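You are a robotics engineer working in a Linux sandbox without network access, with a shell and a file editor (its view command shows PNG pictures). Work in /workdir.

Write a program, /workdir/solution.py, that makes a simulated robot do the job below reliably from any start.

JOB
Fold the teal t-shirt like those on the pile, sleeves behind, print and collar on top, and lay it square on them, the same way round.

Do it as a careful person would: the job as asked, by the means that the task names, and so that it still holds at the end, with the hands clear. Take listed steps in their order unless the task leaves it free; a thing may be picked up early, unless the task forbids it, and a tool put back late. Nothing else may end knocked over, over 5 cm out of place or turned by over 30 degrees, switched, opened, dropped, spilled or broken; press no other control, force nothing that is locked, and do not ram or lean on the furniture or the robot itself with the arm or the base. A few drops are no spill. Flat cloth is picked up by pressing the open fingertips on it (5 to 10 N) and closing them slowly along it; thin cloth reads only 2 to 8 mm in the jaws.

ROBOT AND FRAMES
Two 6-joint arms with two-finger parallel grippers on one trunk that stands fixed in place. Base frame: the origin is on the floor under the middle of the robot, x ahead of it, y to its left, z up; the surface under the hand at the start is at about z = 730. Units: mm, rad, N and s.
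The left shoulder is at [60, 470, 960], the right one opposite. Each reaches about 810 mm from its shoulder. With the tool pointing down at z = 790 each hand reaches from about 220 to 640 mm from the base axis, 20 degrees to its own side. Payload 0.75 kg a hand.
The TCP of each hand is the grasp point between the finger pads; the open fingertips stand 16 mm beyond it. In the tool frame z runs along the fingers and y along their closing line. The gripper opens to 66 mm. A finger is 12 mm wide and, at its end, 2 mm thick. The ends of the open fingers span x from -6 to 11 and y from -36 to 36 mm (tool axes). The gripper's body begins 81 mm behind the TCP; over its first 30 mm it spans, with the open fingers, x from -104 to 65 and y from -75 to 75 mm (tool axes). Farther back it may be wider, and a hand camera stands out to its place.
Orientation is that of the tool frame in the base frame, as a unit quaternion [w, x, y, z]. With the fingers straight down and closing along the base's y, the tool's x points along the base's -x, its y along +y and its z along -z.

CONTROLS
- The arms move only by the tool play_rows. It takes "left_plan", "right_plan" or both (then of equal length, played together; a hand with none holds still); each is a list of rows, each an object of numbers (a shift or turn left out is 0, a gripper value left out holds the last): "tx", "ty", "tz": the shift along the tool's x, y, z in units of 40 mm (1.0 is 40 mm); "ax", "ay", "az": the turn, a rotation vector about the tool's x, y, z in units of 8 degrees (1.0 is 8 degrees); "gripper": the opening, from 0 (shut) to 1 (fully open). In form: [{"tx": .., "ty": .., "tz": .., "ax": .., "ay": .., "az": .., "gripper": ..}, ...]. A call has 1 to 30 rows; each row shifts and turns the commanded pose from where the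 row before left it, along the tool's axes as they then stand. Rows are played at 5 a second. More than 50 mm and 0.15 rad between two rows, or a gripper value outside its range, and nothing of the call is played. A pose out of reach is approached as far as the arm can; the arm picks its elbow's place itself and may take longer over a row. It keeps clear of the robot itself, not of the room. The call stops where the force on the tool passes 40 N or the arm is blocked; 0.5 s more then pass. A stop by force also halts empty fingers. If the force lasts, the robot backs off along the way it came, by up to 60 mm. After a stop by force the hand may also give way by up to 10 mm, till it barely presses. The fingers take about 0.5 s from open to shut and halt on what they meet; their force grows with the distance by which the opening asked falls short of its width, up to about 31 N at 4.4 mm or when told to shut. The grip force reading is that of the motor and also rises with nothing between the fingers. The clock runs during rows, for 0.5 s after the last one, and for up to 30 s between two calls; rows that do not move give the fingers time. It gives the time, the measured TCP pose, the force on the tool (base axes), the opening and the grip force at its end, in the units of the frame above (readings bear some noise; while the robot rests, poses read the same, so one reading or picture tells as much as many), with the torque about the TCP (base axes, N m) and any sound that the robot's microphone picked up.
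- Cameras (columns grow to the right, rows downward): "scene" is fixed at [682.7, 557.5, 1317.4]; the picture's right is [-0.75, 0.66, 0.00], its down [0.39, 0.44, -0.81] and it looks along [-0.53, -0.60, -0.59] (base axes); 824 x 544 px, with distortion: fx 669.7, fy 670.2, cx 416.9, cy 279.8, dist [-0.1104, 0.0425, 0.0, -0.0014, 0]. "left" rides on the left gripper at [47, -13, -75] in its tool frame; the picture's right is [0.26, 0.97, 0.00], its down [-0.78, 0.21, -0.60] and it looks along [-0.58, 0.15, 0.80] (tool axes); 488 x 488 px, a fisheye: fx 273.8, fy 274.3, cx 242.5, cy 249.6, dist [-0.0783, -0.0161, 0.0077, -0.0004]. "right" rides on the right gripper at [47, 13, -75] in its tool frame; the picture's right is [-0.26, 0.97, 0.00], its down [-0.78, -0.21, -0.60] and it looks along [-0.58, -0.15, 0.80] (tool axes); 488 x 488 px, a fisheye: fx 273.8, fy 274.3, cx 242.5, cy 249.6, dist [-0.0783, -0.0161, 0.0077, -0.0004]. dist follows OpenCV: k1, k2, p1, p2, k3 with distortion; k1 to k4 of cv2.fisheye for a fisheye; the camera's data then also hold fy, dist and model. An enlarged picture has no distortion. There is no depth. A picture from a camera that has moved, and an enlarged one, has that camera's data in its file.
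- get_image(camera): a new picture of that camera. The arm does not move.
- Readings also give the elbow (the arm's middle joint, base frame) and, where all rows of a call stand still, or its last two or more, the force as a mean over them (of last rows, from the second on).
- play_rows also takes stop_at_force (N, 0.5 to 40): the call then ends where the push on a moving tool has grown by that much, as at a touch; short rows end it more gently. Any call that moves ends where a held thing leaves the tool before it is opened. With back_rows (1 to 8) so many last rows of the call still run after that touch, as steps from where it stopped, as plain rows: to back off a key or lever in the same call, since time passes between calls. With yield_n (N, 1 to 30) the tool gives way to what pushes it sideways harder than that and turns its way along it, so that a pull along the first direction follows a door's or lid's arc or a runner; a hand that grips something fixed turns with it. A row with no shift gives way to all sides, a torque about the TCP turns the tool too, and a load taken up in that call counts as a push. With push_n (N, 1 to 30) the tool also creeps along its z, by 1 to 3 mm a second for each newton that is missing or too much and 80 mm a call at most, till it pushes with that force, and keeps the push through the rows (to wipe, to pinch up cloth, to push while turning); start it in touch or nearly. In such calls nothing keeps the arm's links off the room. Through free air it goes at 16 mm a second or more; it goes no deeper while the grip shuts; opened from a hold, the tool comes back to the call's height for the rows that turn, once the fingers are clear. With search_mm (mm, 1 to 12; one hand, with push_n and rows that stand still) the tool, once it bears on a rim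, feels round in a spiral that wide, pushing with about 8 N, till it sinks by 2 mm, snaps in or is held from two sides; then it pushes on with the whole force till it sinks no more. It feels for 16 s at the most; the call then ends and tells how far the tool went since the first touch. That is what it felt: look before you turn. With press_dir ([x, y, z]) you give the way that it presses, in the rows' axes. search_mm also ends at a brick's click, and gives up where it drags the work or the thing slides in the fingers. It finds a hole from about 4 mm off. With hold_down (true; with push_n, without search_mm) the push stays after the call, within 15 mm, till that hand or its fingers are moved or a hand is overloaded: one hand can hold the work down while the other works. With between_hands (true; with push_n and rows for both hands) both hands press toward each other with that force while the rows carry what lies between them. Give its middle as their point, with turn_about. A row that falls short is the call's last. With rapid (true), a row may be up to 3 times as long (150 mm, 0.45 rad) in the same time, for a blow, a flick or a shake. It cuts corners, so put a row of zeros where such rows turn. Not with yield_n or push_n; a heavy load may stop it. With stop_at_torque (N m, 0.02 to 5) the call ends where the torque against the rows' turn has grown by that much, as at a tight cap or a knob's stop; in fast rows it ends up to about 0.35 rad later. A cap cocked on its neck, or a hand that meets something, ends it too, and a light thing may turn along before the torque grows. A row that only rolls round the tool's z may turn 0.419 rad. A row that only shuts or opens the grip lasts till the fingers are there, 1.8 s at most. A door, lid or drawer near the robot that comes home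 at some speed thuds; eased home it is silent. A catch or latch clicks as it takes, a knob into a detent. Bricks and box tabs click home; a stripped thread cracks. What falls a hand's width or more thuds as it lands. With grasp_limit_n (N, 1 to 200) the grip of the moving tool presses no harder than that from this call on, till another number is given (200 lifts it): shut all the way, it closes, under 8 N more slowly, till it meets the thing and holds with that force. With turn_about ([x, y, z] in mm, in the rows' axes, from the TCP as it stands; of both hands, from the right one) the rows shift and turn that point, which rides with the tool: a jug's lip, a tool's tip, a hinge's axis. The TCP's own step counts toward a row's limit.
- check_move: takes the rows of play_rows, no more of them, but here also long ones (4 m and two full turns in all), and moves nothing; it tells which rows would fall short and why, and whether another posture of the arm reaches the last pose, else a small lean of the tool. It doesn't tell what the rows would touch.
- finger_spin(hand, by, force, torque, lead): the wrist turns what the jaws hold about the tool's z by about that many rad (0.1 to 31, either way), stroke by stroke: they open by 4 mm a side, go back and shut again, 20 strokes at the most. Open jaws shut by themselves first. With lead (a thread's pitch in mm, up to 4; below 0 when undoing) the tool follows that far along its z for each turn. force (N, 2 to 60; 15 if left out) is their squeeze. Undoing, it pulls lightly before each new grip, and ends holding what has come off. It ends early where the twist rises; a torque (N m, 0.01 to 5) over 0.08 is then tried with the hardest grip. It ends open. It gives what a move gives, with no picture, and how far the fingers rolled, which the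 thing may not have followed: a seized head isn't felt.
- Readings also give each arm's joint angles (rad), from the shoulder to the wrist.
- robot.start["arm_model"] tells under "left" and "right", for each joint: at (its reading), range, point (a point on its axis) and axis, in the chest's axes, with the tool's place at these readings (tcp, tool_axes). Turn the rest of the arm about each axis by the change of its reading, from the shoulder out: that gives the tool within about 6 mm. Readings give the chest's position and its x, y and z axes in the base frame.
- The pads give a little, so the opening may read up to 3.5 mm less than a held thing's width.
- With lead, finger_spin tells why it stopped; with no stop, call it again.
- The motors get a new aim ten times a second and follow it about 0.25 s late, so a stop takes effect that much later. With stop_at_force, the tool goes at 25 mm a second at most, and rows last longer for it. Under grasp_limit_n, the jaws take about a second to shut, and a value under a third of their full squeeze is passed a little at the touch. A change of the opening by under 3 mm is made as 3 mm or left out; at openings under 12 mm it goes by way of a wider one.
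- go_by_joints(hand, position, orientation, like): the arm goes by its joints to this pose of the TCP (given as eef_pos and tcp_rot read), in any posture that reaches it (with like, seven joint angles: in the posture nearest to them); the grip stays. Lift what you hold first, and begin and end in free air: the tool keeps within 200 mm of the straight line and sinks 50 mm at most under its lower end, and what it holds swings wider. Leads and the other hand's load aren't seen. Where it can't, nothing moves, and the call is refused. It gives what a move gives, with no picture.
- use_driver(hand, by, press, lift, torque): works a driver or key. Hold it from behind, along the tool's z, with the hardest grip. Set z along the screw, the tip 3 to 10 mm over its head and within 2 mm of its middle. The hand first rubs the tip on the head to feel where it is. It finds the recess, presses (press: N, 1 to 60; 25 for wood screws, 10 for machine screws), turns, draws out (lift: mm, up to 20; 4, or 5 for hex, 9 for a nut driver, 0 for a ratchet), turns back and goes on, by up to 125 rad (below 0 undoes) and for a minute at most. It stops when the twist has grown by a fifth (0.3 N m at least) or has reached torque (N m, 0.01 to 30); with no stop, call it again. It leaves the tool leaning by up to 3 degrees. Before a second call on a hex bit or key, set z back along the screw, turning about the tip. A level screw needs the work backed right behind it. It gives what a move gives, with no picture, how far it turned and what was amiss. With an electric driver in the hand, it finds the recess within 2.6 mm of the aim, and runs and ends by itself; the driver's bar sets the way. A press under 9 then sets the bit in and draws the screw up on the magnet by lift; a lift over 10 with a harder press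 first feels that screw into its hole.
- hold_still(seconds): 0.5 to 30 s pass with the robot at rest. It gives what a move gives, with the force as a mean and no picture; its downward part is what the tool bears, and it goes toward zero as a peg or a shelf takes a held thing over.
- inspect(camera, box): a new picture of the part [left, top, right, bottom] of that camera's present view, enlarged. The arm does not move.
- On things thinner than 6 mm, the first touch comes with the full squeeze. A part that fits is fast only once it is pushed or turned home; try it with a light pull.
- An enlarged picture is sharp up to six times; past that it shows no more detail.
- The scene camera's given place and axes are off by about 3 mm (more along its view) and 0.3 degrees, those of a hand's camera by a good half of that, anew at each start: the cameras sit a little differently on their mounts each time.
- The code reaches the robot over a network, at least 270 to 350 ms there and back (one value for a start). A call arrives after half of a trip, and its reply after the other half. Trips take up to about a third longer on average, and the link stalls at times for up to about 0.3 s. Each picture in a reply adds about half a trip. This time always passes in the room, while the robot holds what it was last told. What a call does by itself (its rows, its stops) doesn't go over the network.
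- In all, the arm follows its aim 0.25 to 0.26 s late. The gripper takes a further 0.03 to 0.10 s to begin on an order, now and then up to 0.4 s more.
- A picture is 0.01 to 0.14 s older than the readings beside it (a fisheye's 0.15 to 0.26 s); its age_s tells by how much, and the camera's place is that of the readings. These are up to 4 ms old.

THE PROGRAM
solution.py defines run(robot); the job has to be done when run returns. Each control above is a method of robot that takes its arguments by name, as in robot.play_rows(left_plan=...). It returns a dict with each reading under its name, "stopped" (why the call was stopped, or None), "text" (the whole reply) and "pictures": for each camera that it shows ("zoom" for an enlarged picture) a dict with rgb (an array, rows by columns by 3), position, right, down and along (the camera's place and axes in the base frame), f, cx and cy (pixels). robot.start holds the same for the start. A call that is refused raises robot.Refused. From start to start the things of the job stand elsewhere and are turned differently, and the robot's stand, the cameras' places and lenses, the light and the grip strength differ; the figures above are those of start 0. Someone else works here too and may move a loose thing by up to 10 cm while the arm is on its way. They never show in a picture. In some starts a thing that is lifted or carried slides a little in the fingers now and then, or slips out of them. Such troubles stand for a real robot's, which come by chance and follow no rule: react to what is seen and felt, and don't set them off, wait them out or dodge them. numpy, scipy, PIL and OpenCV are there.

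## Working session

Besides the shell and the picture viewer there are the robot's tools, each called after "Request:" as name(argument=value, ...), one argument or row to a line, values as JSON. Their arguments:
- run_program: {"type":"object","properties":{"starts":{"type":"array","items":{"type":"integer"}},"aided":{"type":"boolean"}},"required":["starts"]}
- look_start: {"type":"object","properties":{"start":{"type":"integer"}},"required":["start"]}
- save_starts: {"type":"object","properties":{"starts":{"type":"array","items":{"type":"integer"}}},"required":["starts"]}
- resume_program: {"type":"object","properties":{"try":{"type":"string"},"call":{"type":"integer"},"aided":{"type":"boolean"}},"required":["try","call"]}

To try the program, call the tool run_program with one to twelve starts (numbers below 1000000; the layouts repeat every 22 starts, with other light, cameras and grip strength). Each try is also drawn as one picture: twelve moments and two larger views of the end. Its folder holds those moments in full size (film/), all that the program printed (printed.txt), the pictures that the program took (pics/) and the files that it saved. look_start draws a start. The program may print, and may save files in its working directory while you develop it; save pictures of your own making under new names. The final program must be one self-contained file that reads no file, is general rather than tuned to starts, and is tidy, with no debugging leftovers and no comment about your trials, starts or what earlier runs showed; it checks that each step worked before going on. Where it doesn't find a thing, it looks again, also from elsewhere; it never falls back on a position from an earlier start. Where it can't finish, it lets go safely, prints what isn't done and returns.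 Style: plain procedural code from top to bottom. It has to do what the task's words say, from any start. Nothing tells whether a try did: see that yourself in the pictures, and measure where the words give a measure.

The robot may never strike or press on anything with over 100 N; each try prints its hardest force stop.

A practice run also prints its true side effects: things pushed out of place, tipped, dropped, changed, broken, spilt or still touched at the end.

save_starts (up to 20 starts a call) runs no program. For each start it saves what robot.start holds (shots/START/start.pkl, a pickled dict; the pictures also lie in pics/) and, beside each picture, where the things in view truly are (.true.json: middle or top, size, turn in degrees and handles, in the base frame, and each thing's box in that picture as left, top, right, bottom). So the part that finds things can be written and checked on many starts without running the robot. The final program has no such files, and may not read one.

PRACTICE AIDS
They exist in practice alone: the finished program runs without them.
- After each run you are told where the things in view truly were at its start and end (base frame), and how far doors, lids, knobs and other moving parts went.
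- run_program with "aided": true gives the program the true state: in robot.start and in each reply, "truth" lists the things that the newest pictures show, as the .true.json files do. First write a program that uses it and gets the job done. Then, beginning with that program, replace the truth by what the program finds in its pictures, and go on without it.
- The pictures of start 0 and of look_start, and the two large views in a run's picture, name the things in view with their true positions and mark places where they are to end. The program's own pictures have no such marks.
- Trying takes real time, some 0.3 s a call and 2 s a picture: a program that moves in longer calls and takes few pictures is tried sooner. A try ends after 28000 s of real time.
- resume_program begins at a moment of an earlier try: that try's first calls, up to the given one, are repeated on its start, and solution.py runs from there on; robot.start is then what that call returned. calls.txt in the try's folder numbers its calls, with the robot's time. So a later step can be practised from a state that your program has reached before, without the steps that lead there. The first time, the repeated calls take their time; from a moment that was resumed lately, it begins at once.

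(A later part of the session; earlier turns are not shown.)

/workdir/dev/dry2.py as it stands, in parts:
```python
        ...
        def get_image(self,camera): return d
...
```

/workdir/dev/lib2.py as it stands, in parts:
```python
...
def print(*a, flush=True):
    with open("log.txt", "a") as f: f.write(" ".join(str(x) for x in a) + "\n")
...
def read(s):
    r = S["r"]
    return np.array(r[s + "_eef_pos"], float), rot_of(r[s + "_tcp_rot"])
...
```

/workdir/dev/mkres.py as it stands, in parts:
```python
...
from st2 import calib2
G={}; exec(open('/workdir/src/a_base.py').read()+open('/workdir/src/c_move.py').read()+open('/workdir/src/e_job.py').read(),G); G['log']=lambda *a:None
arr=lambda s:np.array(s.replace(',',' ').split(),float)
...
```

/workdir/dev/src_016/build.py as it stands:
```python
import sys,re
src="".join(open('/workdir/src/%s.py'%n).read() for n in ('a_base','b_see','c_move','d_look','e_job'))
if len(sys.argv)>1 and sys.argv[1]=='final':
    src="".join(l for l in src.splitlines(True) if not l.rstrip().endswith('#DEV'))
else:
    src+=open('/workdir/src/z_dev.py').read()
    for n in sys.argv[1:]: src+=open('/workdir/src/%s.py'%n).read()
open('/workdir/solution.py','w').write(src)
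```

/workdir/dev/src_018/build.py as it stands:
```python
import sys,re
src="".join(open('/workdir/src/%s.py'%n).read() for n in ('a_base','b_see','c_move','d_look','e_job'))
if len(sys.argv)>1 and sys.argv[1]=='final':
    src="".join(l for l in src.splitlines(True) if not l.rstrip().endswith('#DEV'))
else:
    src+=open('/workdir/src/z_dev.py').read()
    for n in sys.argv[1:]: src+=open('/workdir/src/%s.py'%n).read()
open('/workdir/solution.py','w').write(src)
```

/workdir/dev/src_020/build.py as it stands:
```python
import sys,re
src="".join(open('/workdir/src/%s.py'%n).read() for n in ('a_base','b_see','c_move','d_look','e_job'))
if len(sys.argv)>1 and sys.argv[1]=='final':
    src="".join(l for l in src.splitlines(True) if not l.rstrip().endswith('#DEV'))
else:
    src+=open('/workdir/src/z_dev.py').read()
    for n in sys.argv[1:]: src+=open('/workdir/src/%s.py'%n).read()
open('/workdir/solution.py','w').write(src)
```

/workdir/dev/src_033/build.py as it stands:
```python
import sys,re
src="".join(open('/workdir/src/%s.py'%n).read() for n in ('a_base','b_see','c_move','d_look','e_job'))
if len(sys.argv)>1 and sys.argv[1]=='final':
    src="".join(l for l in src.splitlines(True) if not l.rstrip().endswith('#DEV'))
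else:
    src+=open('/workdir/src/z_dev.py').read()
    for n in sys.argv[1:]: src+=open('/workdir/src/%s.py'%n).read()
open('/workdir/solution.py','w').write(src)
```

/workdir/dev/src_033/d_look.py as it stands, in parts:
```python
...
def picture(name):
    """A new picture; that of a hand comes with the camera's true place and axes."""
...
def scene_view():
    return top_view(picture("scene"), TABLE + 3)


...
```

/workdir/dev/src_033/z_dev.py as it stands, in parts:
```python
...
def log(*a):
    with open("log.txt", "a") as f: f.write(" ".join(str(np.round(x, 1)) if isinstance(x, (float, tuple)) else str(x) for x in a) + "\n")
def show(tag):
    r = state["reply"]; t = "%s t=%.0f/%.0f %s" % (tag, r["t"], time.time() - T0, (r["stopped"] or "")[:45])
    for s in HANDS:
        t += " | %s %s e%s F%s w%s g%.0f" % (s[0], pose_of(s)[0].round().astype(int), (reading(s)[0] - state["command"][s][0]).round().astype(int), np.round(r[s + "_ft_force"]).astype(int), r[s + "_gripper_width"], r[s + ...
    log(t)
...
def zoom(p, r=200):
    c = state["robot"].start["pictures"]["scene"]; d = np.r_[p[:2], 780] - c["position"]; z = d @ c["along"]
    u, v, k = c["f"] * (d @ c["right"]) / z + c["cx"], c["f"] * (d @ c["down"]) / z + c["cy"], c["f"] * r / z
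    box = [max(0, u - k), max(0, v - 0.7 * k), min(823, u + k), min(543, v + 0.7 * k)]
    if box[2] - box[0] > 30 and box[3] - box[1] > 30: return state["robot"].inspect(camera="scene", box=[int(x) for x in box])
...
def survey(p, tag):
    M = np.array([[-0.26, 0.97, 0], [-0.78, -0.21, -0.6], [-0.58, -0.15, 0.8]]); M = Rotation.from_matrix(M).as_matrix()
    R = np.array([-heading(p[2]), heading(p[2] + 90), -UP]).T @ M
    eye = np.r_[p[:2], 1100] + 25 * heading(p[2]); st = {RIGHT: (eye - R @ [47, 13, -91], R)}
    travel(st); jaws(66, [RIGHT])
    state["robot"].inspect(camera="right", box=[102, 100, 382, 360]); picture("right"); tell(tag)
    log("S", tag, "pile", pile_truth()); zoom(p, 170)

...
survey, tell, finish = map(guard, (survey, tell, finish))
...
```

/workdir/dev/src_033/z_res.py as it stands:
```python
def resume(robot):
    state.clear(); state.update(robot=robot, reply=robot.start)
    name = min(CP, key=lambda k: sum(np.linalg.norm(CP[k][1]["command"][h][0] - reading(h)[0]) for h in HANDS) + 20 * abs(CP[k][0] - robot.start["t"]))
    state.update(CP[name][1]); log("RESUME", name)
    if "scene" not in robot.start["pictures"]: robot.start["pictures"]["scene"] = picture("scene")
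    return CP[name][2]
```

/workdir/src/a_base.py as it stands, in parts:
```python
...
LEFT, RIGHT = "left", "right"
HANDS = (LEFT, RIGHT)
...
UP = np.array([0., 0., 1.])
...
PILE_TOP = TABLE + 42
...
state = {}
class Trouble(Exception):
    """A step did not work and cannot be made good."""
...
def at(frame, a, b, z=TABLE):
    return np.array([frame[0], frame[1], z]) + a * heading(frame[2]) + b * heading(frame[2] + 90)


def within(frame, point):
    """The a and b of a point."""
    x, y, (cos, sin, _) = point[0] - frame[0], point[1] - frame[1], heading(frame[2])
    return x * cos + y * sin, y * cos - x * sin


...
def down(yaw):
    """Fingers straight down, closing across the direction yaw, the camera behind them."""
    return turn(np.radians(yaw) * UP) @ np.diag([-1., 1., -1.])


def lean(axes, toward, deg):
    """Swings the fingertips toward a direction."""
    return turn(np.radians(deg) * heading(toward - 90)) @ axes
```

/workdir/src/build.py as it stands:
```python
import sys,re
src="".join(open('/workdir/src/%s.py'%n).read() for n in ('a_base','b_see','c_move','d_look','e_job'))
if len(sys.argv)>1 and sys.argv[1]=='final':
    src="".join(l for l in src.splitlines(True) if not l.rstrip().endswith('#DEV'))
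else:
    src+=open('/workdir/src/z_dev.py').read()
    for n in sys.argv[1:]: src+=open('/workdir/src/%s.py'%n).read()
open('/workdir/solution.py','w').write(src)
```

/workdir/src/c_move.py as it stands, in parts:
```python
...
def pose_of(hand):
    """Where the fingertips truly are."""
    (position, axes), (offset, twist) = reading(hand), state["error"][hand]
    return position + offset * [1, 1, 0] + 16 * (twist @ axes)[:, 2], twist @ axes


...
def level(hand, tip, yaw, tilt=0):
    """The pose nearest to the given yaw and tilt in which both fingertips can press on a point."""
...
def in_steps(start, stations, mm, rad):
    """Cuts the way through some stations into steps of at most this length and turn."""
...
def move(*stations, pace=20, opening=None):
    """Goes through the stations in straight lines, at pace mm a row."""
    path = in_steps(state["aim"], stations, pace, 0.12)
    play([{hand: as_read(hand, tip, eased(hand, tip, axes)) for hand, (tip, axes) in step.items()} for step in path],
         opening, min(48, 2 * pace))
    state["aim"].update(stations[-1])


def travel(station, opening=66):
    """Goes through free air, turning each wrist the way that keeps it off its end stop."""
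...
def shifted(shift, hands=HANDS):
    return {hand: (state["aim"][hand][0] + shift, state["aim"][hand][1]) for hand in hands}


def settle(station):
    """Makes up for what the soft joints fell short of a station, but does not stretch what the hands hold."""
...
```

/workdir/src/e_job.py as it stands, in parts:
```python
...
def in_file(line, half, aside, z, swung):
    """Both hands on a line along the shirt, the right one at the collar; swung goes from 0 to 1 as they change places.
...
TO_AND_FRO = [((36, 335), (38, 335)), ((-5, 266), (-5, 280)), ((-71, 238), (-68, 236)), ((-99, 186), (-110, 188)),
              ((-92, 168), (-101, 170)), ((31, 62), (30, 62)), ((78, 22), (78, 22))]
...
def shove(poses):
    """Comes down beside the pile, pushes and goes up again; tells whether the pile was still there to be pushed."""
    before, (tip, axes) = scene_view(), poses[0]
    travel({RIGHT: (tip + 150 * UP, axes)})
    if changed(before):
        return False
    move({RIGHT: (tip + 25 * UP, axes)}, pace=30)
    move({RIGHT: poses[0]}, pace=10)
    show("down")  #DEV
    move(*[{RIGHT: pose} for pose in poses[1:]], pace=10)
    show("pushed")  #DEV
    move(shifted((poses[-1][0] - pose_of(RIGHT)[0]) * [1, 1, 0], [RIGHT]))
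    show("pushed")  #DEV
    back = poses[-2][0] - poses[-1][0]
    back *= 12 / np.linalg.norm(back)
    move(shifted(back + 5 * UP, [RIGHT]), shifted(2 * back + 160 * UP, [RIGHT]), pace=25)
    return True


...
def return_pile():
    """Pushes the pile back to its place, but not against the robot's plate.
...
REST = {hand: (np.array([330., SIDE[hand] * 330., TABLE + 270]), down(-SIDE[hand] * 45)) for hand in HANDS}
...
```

View /workdir/pics/m.png

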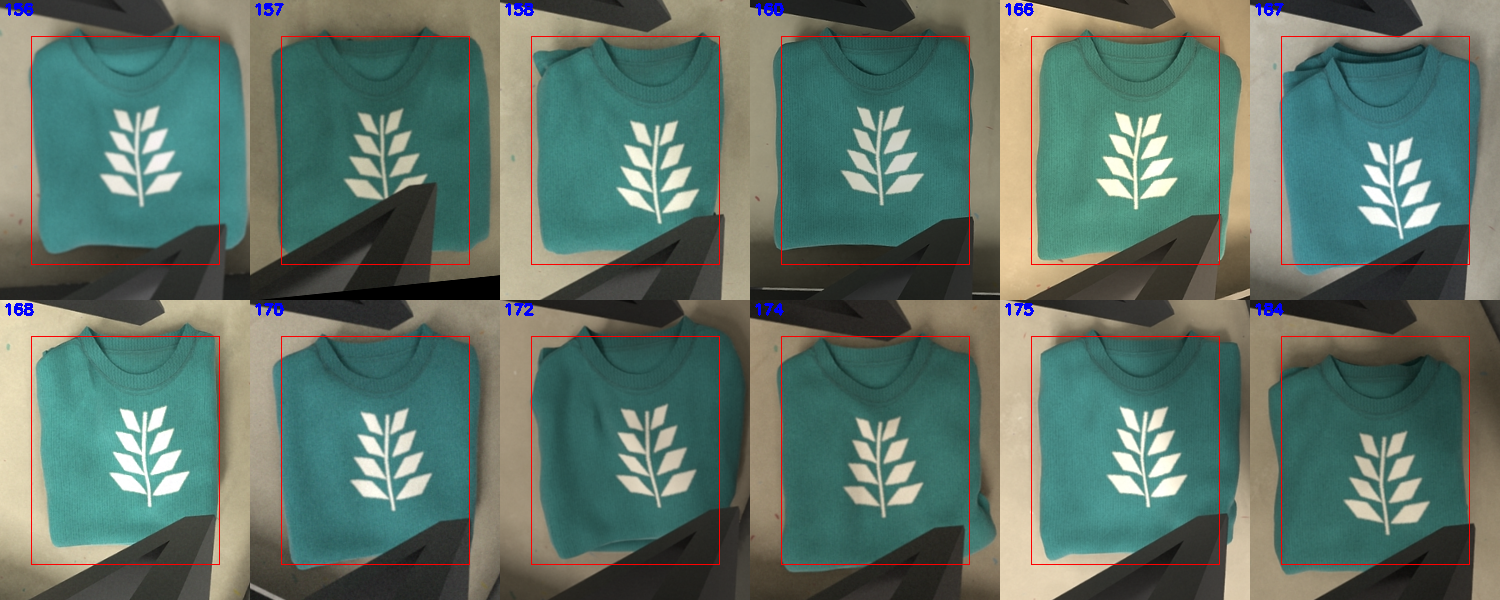

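```bash
cd /workdir/dev; python3 mkres.py return ../runs/034_start157 ../runs/034_start172 ../runs/033_start135 ../runs/034_start158 ../runs/033_start162 ../runs/034_start175; cat > ../src/z_ret.py <<'E'

def snap(tag, p=None, r=130):
    rep = zoom(pose_of(RIGHT)[0] + [0, -30, 0], r) if p is not False else state["robot"].get_image(camera="scene")
    t = [a for a in rep.get("truth", []) if a["name"] == "teal t-shirt"]
    s = sorted([(a["centre"][2], np.r_[a["centre"][:2], a["yaw"] + 90], a["tilt"]) for a in rep.get("truth", []) if a["name"].startswith("folded")], key=lambda v: -v[0])
    if t and s:
        S = s[0][1]
        log("F", tag, "tip", np.array(within(S, pose_of(RIGHT)[0])), round(pose_of(RIGHT)[0][2]), "slab", S, s[0][0], s[0][2], "low", np.array(within(S, s[-1][1])), "neck", np.array(within(S, t[0]["neck"])), "centre", np.array(within(S, t[0]["centre"])))
    else: log("F", tag, len(t), len(s))
def shove(poses):
    before, (tip, axes) = scene_view(), poses[0]
    travel({RIGHT: (tip + 150 * UP, axes)})
    move({RIGHT: (tip + 25 * UP, axes)}, pace=30); snap("over")
    move({RIGHT: poses[0]}, pace=10); snap("down")
    for pose in poses[1:]:
        move({RIGHT: pose}, pace=10); snap("push")
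    move(shifted((poses[-1][0] - pose_of(RIGHT)[0]) * [1, 1, 0], [RIGHT])); snap("settled")
    back = poses[-2][0] - poses[-1][0]
    back *= 12 / np.linalg.norm(back)
    move(shifted(back + 5 * UP, [RIGHT]), shifted(2 * back + 160 * UP, [RIGHT]), pace=25); snap("up")
    raise Trouble("enough")
def run(robot):
    resume(robot)
    try: return_pile()
    except Trouble: pass
E
cd ../src; python3 build.py z_cp z_res z_ret
```

```text
034_start157 call 163 284.2
034_start172 call 133 237.8
033_start135 call 162 284.0
034_start158 call 144 264.4
033_start162 call 163 280.4
034_start175 call 148 263.7
```

Request:
resume_program(
  try="034_start157",
  call=163,
  aided=true,
)

```text
start 157: the program ran to its end; ended at 316 s after 22 calls; force stops 0; side effects: tee pile was pushed out of place; picture: runs/035_start157/film.png
truly, at the start (base frame, mm): teal t-shirt middle [459.0, 137.0, 732.0], its own corners (two of the hem, then the upper outer ends) [[206.0, 5.0, 732.0], [254.0, 335.0, 732.0], [609.0, 371.0, 733.0], [537.0, -129.0, 733.0]], the middle of its top edge [660.0, 108.0, 732.0], 100% lying open; folded teal t-shirt middle [484.0, -367.0, 761.0], turned -97.0 degrees; folded teal t-shirt middle [493.0, -382.0, 740.0], turned -100.0 degrees
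truly, at the end (base frame, mm): teal t-shirt middle [435.0, -277.0, 774.0], its own corners (two of the hem, then the upper outer ends) [[464.0, -169.0, 774.0], [531.0, -269.0, 779.0], [468.0, -255.0, 774.0], [460.0, -265.0, 783.0]], the middle of its top edge [523.0, -205.0, 772.0], 32% lying open; folded teal t-shirt middle [416.0, -250.0, 761.0], turned -55.0 degrees; folded teal t-shirt middle [432.0, -250.0, 740.0], turned -61.0 degrees
truly, parts that move: top sink counter drawer slides from 0 (shut) to 475 (open) mm: 0 at the start, 0 to 0 on the way, 0 at the end; second sink counter drawer slides from 0 (shut) to 475 (open) mm: 0 at the start, 0 to 0 on the way, 0 at the end
```

```bash
cd /workdir; grep "^F\|^stroke" runs/035_start157/log.txt; python3 - <<'E'
import glob,cv2,numpy as np
f=sorted(glob.glob('/workdir/runs/035_start157/pics/*zoom.png')); print(len(f))
ims=[cv2.resize(cv2.imread(x),(500,350)) for x in f[-9:]]
cv2.imwrite('/workdir/pics/m.png',np.vstack([np.hstack(ims[i:i+3]) for i in (0,3,6)]))
E
```

```text
stroke [-90. 120.   0.  36.] 146.0 [8, 14, 26, 26, 26, 26]
F over tip [-60.3 123.4] 775 slab [ 399. -142.   -7.] 761.0 0 low [ 19.3 -25.8] neck [112.   -1.4] centre [ -1.3 -14.3]
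F down tip [-61.1 122.1] 746 slab [ 399. -142.   -7.] 761.0 0 low [ 19.3 -25.8] neck [112.   -1.4] centre [ -1.3 -14.3]
F push tip [-61.  101.5] 746 slab [ 399. -142.   -7.] 761.0 0 low [ 19.3 -25.8] neck [112.   -1.4] centre [ -1.3 -14.3]
F push tip [-63.3  84.8] 739 slab [ 398. -160.    0.] 761.0 0 low [ 17. -17.] neck [112.  -2.] centre [ -2. -16.]
F push tip [-59.8  87.3] 739 slab [ 399. -193.   12.] 761.0 0 low [19.8 -3.2] neck [112.5  -4.5] centre [ -1.2 -20.2]
F push tip [-56.5  87.8] 739 slab [ 405. -221.   23.] 761.0 0 low [17.  -6.1] neck [113.8 -13.5] centre [  0.4 -27.3]
F push tip [-53.8  88.5] 739 slab [ 416. -248.   34.] 761.0 0 low [12.7 -9.8] neck [112.8 -24.2] centre [  0.1 -33.8]
F settled tip [-53.8  89. ] 739 slab [ 416. -249.   35.] 761.0 0 low [ 12.5 -10. ] neck [112.9 -25.3] centre [ -0.5 -33.8]
F up tip [-47.5 105.8] 889 slab [ 416. -250.   35.] 761.0 0 low [13.1 -9.2] neck [113.5 -24.5] centre [  0.1 -33. ]
9
```

View /workdir/pics/m.png

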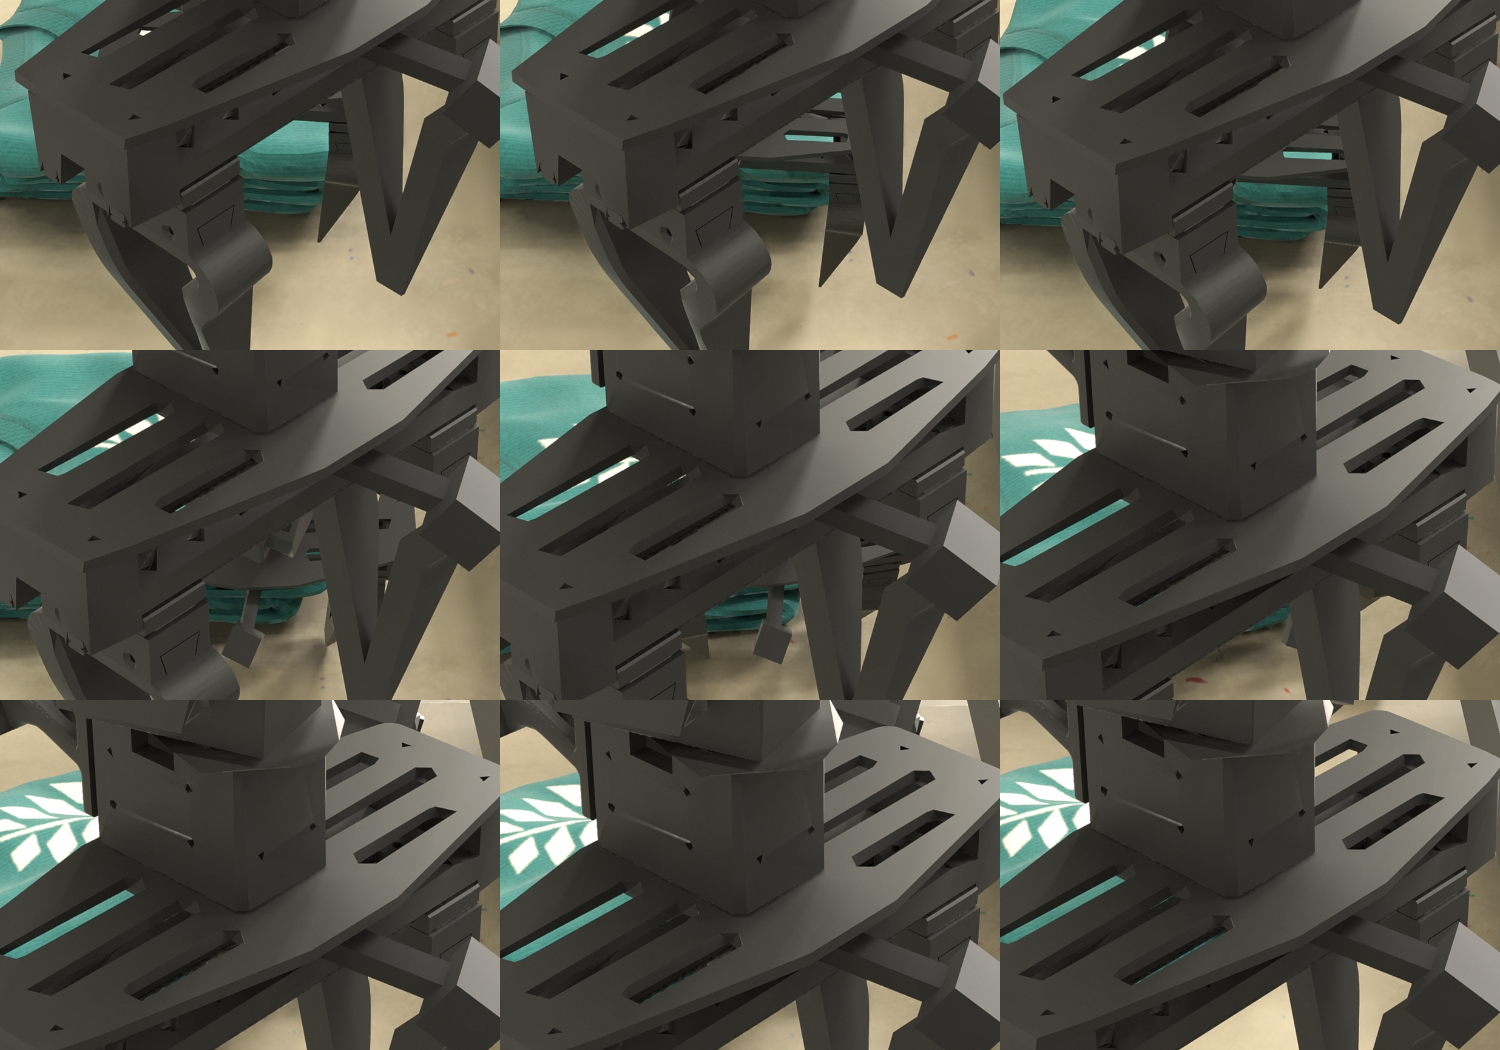

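```bash
cd /workdir/src; python3 - <<'E'
s=open('z_ret.py').read()
s=s.replace("    resume(robot)\n","    resume(robot); move({LEFT: (np.array([250., 560, 1000]), down(0))}, pace=45)\n")
s=s.replace("zoom(pose_of(RIGHT)[0] + [0, -30, 0], r)","zoom(pose_of(RIGHT)[0] + [40, -80, 0], r)").replace("r=130","r=190")
s=s.replace('move({RIGHT: pose}, pace=10); snap("push")','move({RIGHT: pose}, pace=25); snap("push")')
open('z_ret.py','w').write(s)
E
python3 build.py z_cp z_res z_ret
cat > ../dev/mont.py <<'E'
import glob,cv2,numpy as np,sys
d=sorted(glob.glob('/workdir/runs/*'))[-1]
print(d); print(''.join(l for l in open(d+'/log.txt') if l.startswith(('F ','stroke','SHORT','STOP'))))
f=sorted(glob.glob(d+'/pics/*zoom.png'))
k=[int(x) for x in sys.argv[1:]]
if k:
    ims=[cv2.resize(cv2.imread(f[i]),(700,490)) for i in k]
    cv2.imwrite('/workdir/pics/m.png',np.vstack([np.hstack(ims[i:i+2]) for i in range(0,len(ims),2)]))
E
```

```text
(no output)
```

Request:
resume_program(
  try="034_start157",
  call=163,
  aided=true,
)

```text
start 157: the program ran to its end; ended at 316 s after 23 calls; force stops 0; side effects: tee pile was pushed out of place; picture: runs/036_start157/film.png
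truly, at the start (base frame, mm): teal t-shirt middle [459.0, 137.0, 732.0], its own corners (two of the hem, then the upper outer ends) [[206.0, 5.0, 732.0], [254.0, 335.0, 732.0], [609.0, 371.0, 733.0], [537.0, -129.0, 733.0]], the middle of its top edge [660.0, 108.0, 732.0], 100% lying open; folded teal t-shirt middle [484.0, -367.0, 761.0], turned -97.0 degrees; folded teal t-shirt middle [493.0, -382.0, 740.0], turned -100.0 degrees
truly, at the end (base frame, mm): teal t-shirt middle [428.0, -274.0, 777.0], its own corners (two of the hem, then the upper outer ends) [[459.0, -169.0, 773.0], [522.0, -263.0, 780.0], [463.0, -254.0, 773.0], [455.0, -264.0, 782.0]], the middle of its top edge [514.0, -198.0, 772.0], 33% lying open; folded teal t-shirt middle [414.0, -252.0, 761.0], turned -55.0 degrees; folded teal t-shirt middle [429.0, -252.0, 740.0], turned -61.0 degrees
```

```bash
cd /workdir/dev; python3 mont.py -7 -5 -4 -3
```

```text
/workdir/runs/036_start157
stroke [-90. 120.   0.  36.] 146.0 [8, 14, 26, 26, 26, 26]
F over tip [-59.2 124.3] 775 slab [ 399. -142.   -7.] 761.0 0 low [ 19.3 -25.8] neck [112.   -1.4] centre [ -1.3 -14.3]
F down tip [-59.6 123.8] 749 slab [ 399. -142.   -7.] 761.0 0 low [ 19.3 -25.8] neck [112.   -1.4] centre [ -1.3 -14.3]
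F push tip [-60.3 100.1] 748 slab [ 399. -142.   -7.] 761.0 0 low [ 19.3 -25.8] neck [112.   -1.4] centre [ -1.3 -14.3]
F push tip [-60.2  88.2] 739 slab [ 398. -164.    2.] 761.0 0 low [ 16.6 -11.6] neck [113.   -1.9] centre [ -1.6 -17. ]
F push tip [-55.8  87.4] 739 slab [ 398. -194.   13.] 761.0 0 low [19.9 -2.6] neck [112.7  -5.5] centre [ -0.6 -20.4]
F push tip [-51.7  89.7] 740 slab [ 402. -222.   24.] 761.0 0 low [16.9 -6.4] neck [113.2  -8.8] centre [ -1.2 -22.4]
F push tip [-51.4  89. ] 739 slab [ 413. -250.   34.] 761.0 0 low [11.9 -9.2] neck [112.5 -12. ] centre [ -0.7 -26.1]
F settled tip [-50.6  89.8] 740 slab [ 414. -252.   35.] 761.0 0 low [12.3 -8.6] neck [112.9 -13.1] centre [ -1.2 -26.1]
F up tip [-41.4 106.6] 889 slab [ 414. -252.   35.] 761.0 0 low [12.3 -8.6] neck [112.9 -13.1] centre [ -1.2 -26.1]
```

View /workdir/pics/m.png

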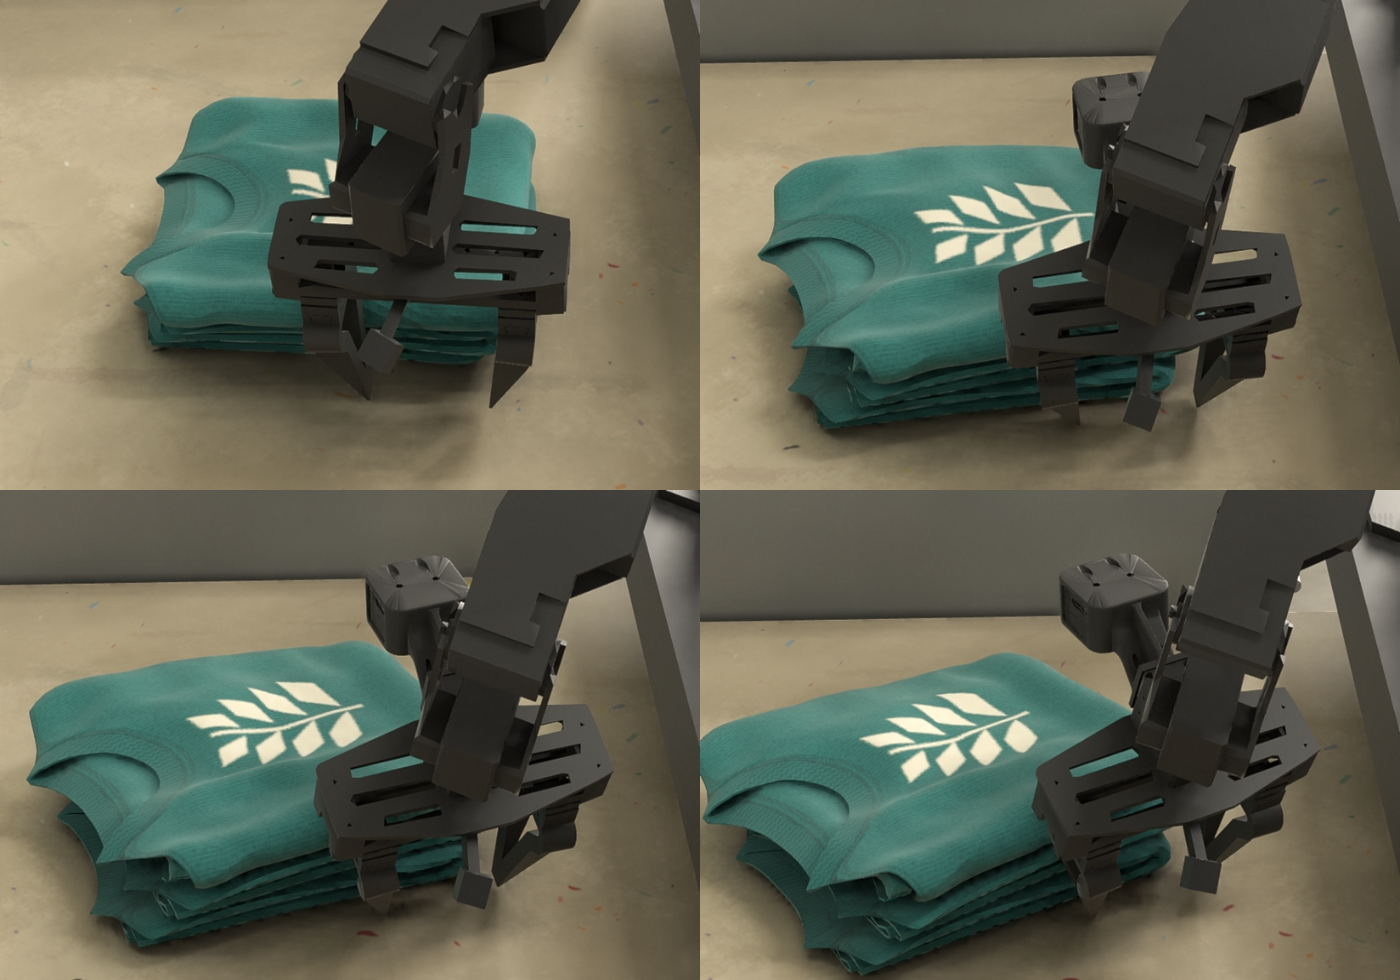

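```bash
cd /workdir/src; python3 - <<'E'
s=open('z_ret.py').read()
s=s.replace('''    for pose in poses[1:]:
        move({RIGHT: pose}, pace=25); snap("push")
''','''    move({RIGHT: poses[1]}, pace=12); move(*[{RIGHT: pose} for pose in poses[2:]], pace=PACE); snap("push")
''').replace('; snap("over")','').replace('; snap("settled")','')
s+="PACE = 32\n"
open('z_ret.py','w').write(s)
E
python3 build.py z_cp z_res z_ret
```

```text
(no output)
```

Request:
resume_program(
  try="034_start157",
  call=163,
  aided=true,
)

```text
start 157: the program ran to its end; ended at 311 s after 14 calls; force stops 0; side effects: tee pile was pushed out of place; picture: runs/037_start157/film.png
truly, at the start (base frame, mm): teal t-shirt middle [459.0, 137.0, 732.0], its own corners (two of the hem, then the upper outer ends) [[206.0, 5.0, 732.0], [254.0, 335.0, 732.0], [609.0, 371.0, 733.0], [537.0, -129.0, 733.0]], the middle of its top edge [660.0, 108.0, 732.0], 100% lying open; folded teal t-shirt middle [484.0, -367.0, 761.0], turned -97.0 degrees; folded teal t-shirt middle [493.0, -382.0, 740.0], turned -100.0 degrees
truly, at the end (base frame, mm): teal t-shirt middle [430.0, -270.0, 778.0], its own corners (two of the hem, then the upper outer ends) [[464.0, -167.0, 773.0], [524.0, -262.0, 780.0], [465.0, -252.0, 773.0], [457.0, -262.0, 782.0]], the middle of its top edge [517.0, -196.0, 772.0], 33% lying open; folded teal t-shirt middle [417.0, -250.0, 761.0], turned -57.0 degrees; folded teal t-shirt middle [433.0, -251.0, 740.0], turned -62.0 degrees
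```

```bash
cd /workdir/dev; python3 mont.py; cd ../src; sed -i 's/^PACE = 32/PACE = 4/' z_ret.py; python3 build.py z_cp z_res z_ret
```

```text
/workdir/runs/037_start157
stroke [-90. 120.   0.  36.] 146.0 [8, 14, 26, 26, 26, 26]
F down tip [-60.2 123.8] 749 slab [ 399. -142.   -7.] 761.0 0 low [ 19.3 -25.8] neck [112.   -1.4] centre [ -1.3 -14.3]
F push tip [-55.5  88.1] 739 slab [ 417. -249.   33.] 761.0 0 low [ 12.3 -10.4] neck [112.7 -10. ] centre [ -0.5 -24.7]
F up tip [-50.4 105. ] 891 slab [ 417. -250.   33.] 761.0 0 low [12.9 -9.6] neck [113.3  -9.2] centre [  0.  -23.9]
```

Request:
resume_program(
  try="034_start157",
  call=163,
  aided=true,
)

```text
start 157: the program ran to its end; ended at 319 s after 15 calls; force stops 0; side effects: tee pile was pushed out of place; picture: runs/038_start157/film.png
truly, at the start (base frame, mm): teal t-shirt middle [459.0, 137.0, 732.0], its own corners (two of the hem, then the upper outer ends) [[206.0, 5.0, 732.0], [254.0, 335.0, 732.0], [609.0, 371.0, 733.0], [537.0, -129.0, 733.0]], the middle of its top edge [660.0, 108.0, 732.0], 100% lying open; folded teal t-shirt middle [484.0, -367.0, 761.0], turned -97.0 degrees; folded teal t-shirt middle [493.0, -382.0, 740.0], turned -100.0 degrees
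truly, at the end (base frame, mm): teal t-shirt middle [433.0, -285.0, 772.0], its own corners (two of the hem, then the upper outer ends) [[464.0, -176.0, 773.0], [530.0, -285.0, 773.0], [466.0, -262.0, 775.0], [460.0, -271.0, 780.0]], the middle of its top edge [526.0, -216.0, 773.0], 32% lying open; folded teal t-shirt middle [415.0, -251.0, 761.0], turned -56.0 degrees; folded teal t-shirt middle [431.0, -251.0, 740.0], turned -62.0 degrees
```

```bash
cd /workdir/dev; python3 mont.py
```

```text
/workdir/runs/038_start157
stroke [-90. 120.   0.  36.] 146.0 [8, 14, 26, 26, 26, 26]
F down tip [-60.2 123.7] 749 slab [ 399. -142.   -7.] 761.0 0 low [ 19.3 -25.8] neck [112.   -1.4] centre [ -1.3 -14.3]
F push tip [-51.4  89. ] 740 slab [ 415. -250.   34.] 761.0 0 low [12.7 -9.8] neck [111.  -33.9] centre [ -4.1 -38.3]
F up tip [-48. 105.] 890 slab [ 415. -251.   34.] 761.0 0 low [13.3 -8.9] neck [111.6 -33.1] centre [ -4.1 -38.3]
```

```bash
cd /workdir/src; python3 - <<'E'
s=open('e_job.py').read()
def rep(a,b):
    global s
    assert s.count(a)==1,a
    s=s.replace(a,b)
rep('''    """Comes down beside the pile, pushes and goes up again; tells whether the pile was still there to be pushed."""''','''    """Comes down beside the pile, pushes and goes up again; tells whether the pile was still there to be pushed.

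    The push is brisk: the pile judders as it slides, and all that time what lies on it creeps.
    """''')
rep('''    move({RIGHT: poses[0]}, pace=10)
    show("down")  #DEV
    move(*[{RIGHT: pose} for pose in poses[1:]], pace=10)
''','''    move({RIGHT: poses[0]}, {RIGHT: poses[1]}, pace=10)
    show("down")  #DEV
    move(*[{RIGHT: pose} for pose in poses[2:]], pace=42)
''')
open('e_job.py','w').write(s)
E
cat > z_lay2.py <<'E'

def run(robot):
    end, half = resume(robot); log("pile", state["pile"], [state["pile"]])
    stations = [{hand: in_file(end, half, aside, PILE_TOP + height, 1)[hand] for hand, (aside, height) in zip(HANDS, points)} for points in TO_AND_FRO]
    path = in_steps(state["aim"], stations, 12, 0.12)
    for i in range(0, len(path), 4):
        move(*path[i:i + 4], pace=13); picture("left"); log("F", i, *[np.r_[within(state["pile"], pose_of(h)[0]), pose_of(h)[0][2] - PILE_TOP].round() for h in HANDS])
    settle(stations[-1]); picture("left")
E
cd ../dev; python3 mkres.py lay ../runs/034_start157 ../runs/034_start174 ../runs/033_start135 ../runs/033_start143 ../runs/034_start160 ../runs/034_start168; cd ../src; python3 build.py z_cp z_res z_lay2
```

```text
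034_start157 call 125 214.4
034_start174 call 111 187.9
033_start135 call 124 213.2
033_start143 call 108 192.6
034_start160 call 111 188.8
034_start168 call 112 188.2
```

Request:
resume_program(
  try="034_start174",
  call=111,
  aided=true,
)

```text
start 174: the program ran to its end; ended at 216 s after 27 calls; force stops 0; side effects: tee pile was pushed out of place; tee is still touched; picture: runs/039_start174/film.png
truly, at the start (base frame, mm): teal t-shirt middle [438.0, 57.0, 732.0], its own corners (two of the hem, then the upper outer ends) [[207.0, -111.0, 732.0], [206.0, 222.0, 732.0], [552.0, 310.0, 733.0], [553.0, -194.0, 733.0]], the middle of its top edge [641.0, 58.0, 732.0], 100% lying open; folded teal t-shirt middle [347.0, -303.0, 761.0], turned -74.0 degrees; folded teal t-shirt middle [360.0, -302.0, 740.0], turned -77.0 degrees
truly, at the end (base frame, mm): teal t-shirt middle [351.0, -152.0, 787.0], its own corners (two of the hem, then the upper outer ends) [[440.0, -113.0, 773.0], [406.0, -142.0, 773.0], [393.0, -153.0, 772.0], [376.0, -181.0, 794.0]], the middle of its top edge [472.0, -147.0, 775.0], 27% lying open; folded teal t-shirt middle [363.0, -161.0, 761.0], turned -93.0 degrees; folded teal t-shirt middle [374.0, -184.0, 740.0], turned -94.0 degrees
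truly, parts that move: second sink counter drawer slides from 0 (shut) to 475 (open) mm: 0 at the start, 0 to 0 on the way, 0 at the end
```

```bash
cd /workdir/dev; cat > mont2.py <<'E'
import glob,cv2,numpy as np,sys
d=sorted(glob.glob('/workdir/runs/*'))[-1]
print(d); print(''.join(l for l in open(d+'/log.txt') if l.startswith(('F ','stroke','SHORT','STOP'))))
f=sorted(glob.glob(d+'/pics/*_left.png'))[-12:]
ims=[cv2.resize(cv2.imread(x),(366,366)) for x in f]
while len(ims)%4: ims.append(ims[0]*0)
cv2.imwrite('/workdir/pics/m.png',np.vstack([np.hstack(ims[i:i+4]) for i in range(0,len(ims),4)]))
E
python3 mont2.py
```

```text
/workdir/runs/039_start174
F 0 [-92.  47. 340.] [ 65.  38. 353.]
F 4 [-93.  25. 307.] [ 65.  17. 313.]
F 8 [-92.   2. 261.] [ 66.  -6. 269.]
F 12 [-95. -35. 244.] [ 63. -42. 246.]
F 16 [-96. -68. 223.] [ 61. -77. 221.]
F 20 [-96. -88. 191.] [  59. -104.  189.]
F 24 [-99. -79. 156.] [ 60. -96. 168.]
F 28 [-97. -47. 122.] [ 58. -64. 137.]
F 32 [-97. -10.  77.] [ 61. -28. 109.]
F 36 [-95.  24.  52.] [63.  8. 81.]
F 40 [-92.  56.  27.] [64. 41. 54.]
F 44 [-90.  82.  12.] [67. 75. 27.]
```

View /workdir/pics/m.png

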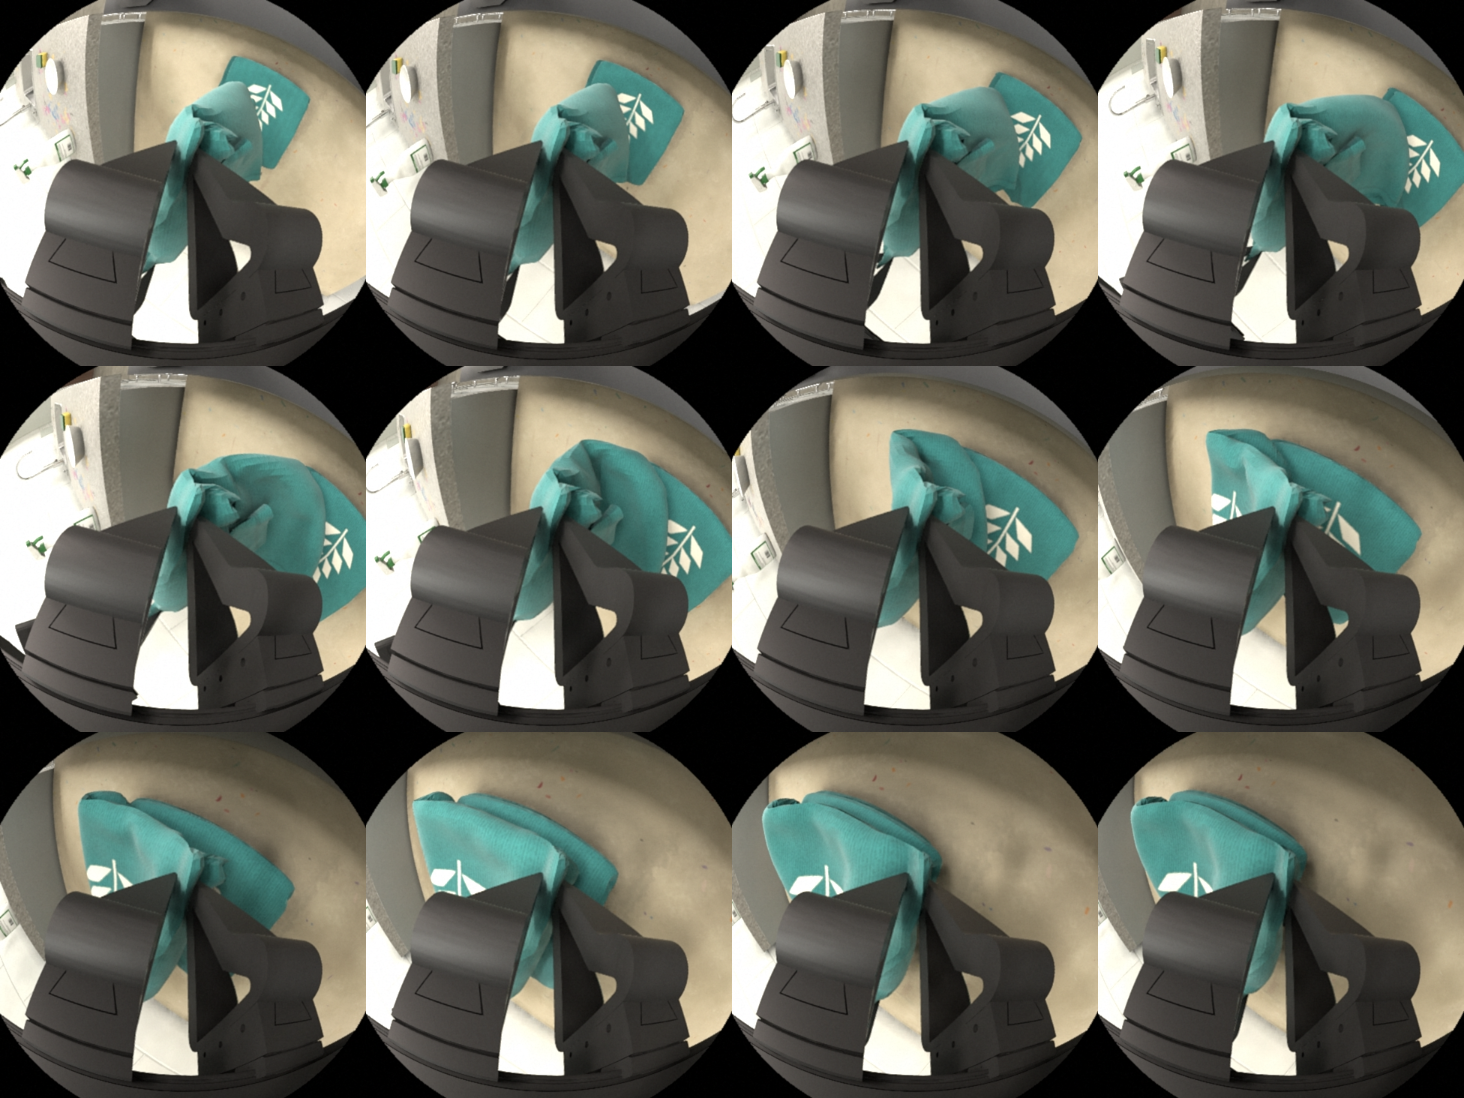

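```bash
cd /workdir/dev; python3 mkres.py return ../runs/034_start157 ../runs/034_start174 ../runs/033_start135 ../runs/034_start156 ../runs/033_start143 ../runs/034_start166; cat > ../src/z_tuck.py <<'E'

def quad(tag):
    rep = state["robot"].get_image(camera="scene")
    t = [a for a in rep.get("truth", []) if a["name"] == "teal t-shirt"]; S = state["pile"]
    s = sorted([(a["centre"][2], np.r_[a["centre"][:2], a["yaw"] + 90]) for a in rep.get("truth", []) if a["name"].startswith("folded")], key=lambda v: -v[0])
    if s and s[0][0] > 755: S = s[0][1]
    if t:
        ab = np.array([within(S, q) for q in t[0]["corners"]])
        log("F", tag, S, [ab[np.argmax(ab @ np.array(w))].round().astype(int).tolist() for w in ((-1, 1), (1, 1), (-1, -1), (1, -1))], "neck", np.array(within(S, t[0]["neck"])), "top", t[0]["top_z"], *[np.r_[within(S, pose_of(h)[0]), pose_of(h)[0][2] - PILE_TOP].round() for h in HANDS])
def tuck(pile, a):
    hold = level(LEFT, at(pile, a, 60, PILE_TOP + 8), pile[2] - 90)
    axes = lean(down(pile[2] + 90), pile[2] + 90, 15)
    way = [(at(pile, a, b, PILE_TOP + z), axes) for b, z in ((-140, 70), (-140, 12), (-122, 8), (-94, -14), (-112, -10), (-120, 70))]
    travel({LEFT: (hold[0] + 60 * UP, hold[1]), RIGHT: way[0]}, 66)
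    move({LEFT: hold, RIGHT: way[1]}, pace=12); quad("down")
    move({RIGHT: way[2]}, {RIGHT: way[3]}, pace=6); quad("in")
    move({RIGHT: way[4]}, {RIGHT: way[5]}, pace=15)
    move({LEFT: (hold[0] + 60 * UP, hold[1])}, pace=15); quad("up")
def run(robot):
    resume(robot); pile = state["pile"]; log("pile", pile, [pile]); survey(pile, "laid"); quad("start")
    move({RIGHT: (at(pile, 0, -140, PILE_TOP + 200), down(pile[2] + 90))}, pace=45)
    for a in (-75, 50): tuck(pile, a)
    travel({LEFT: REST[LEFT]}); survey(pile, "laid")
E
cd ../src; python3 build.py z_cp z_res z_tuck
```

```text
034_start157 call 163 284.2
034_start174 call 149 264.6
033_start135 call 162 284.0
034_start156 call 150 271.1
033_start143 call 146 266.4
034_start166 call 150 258.8
```

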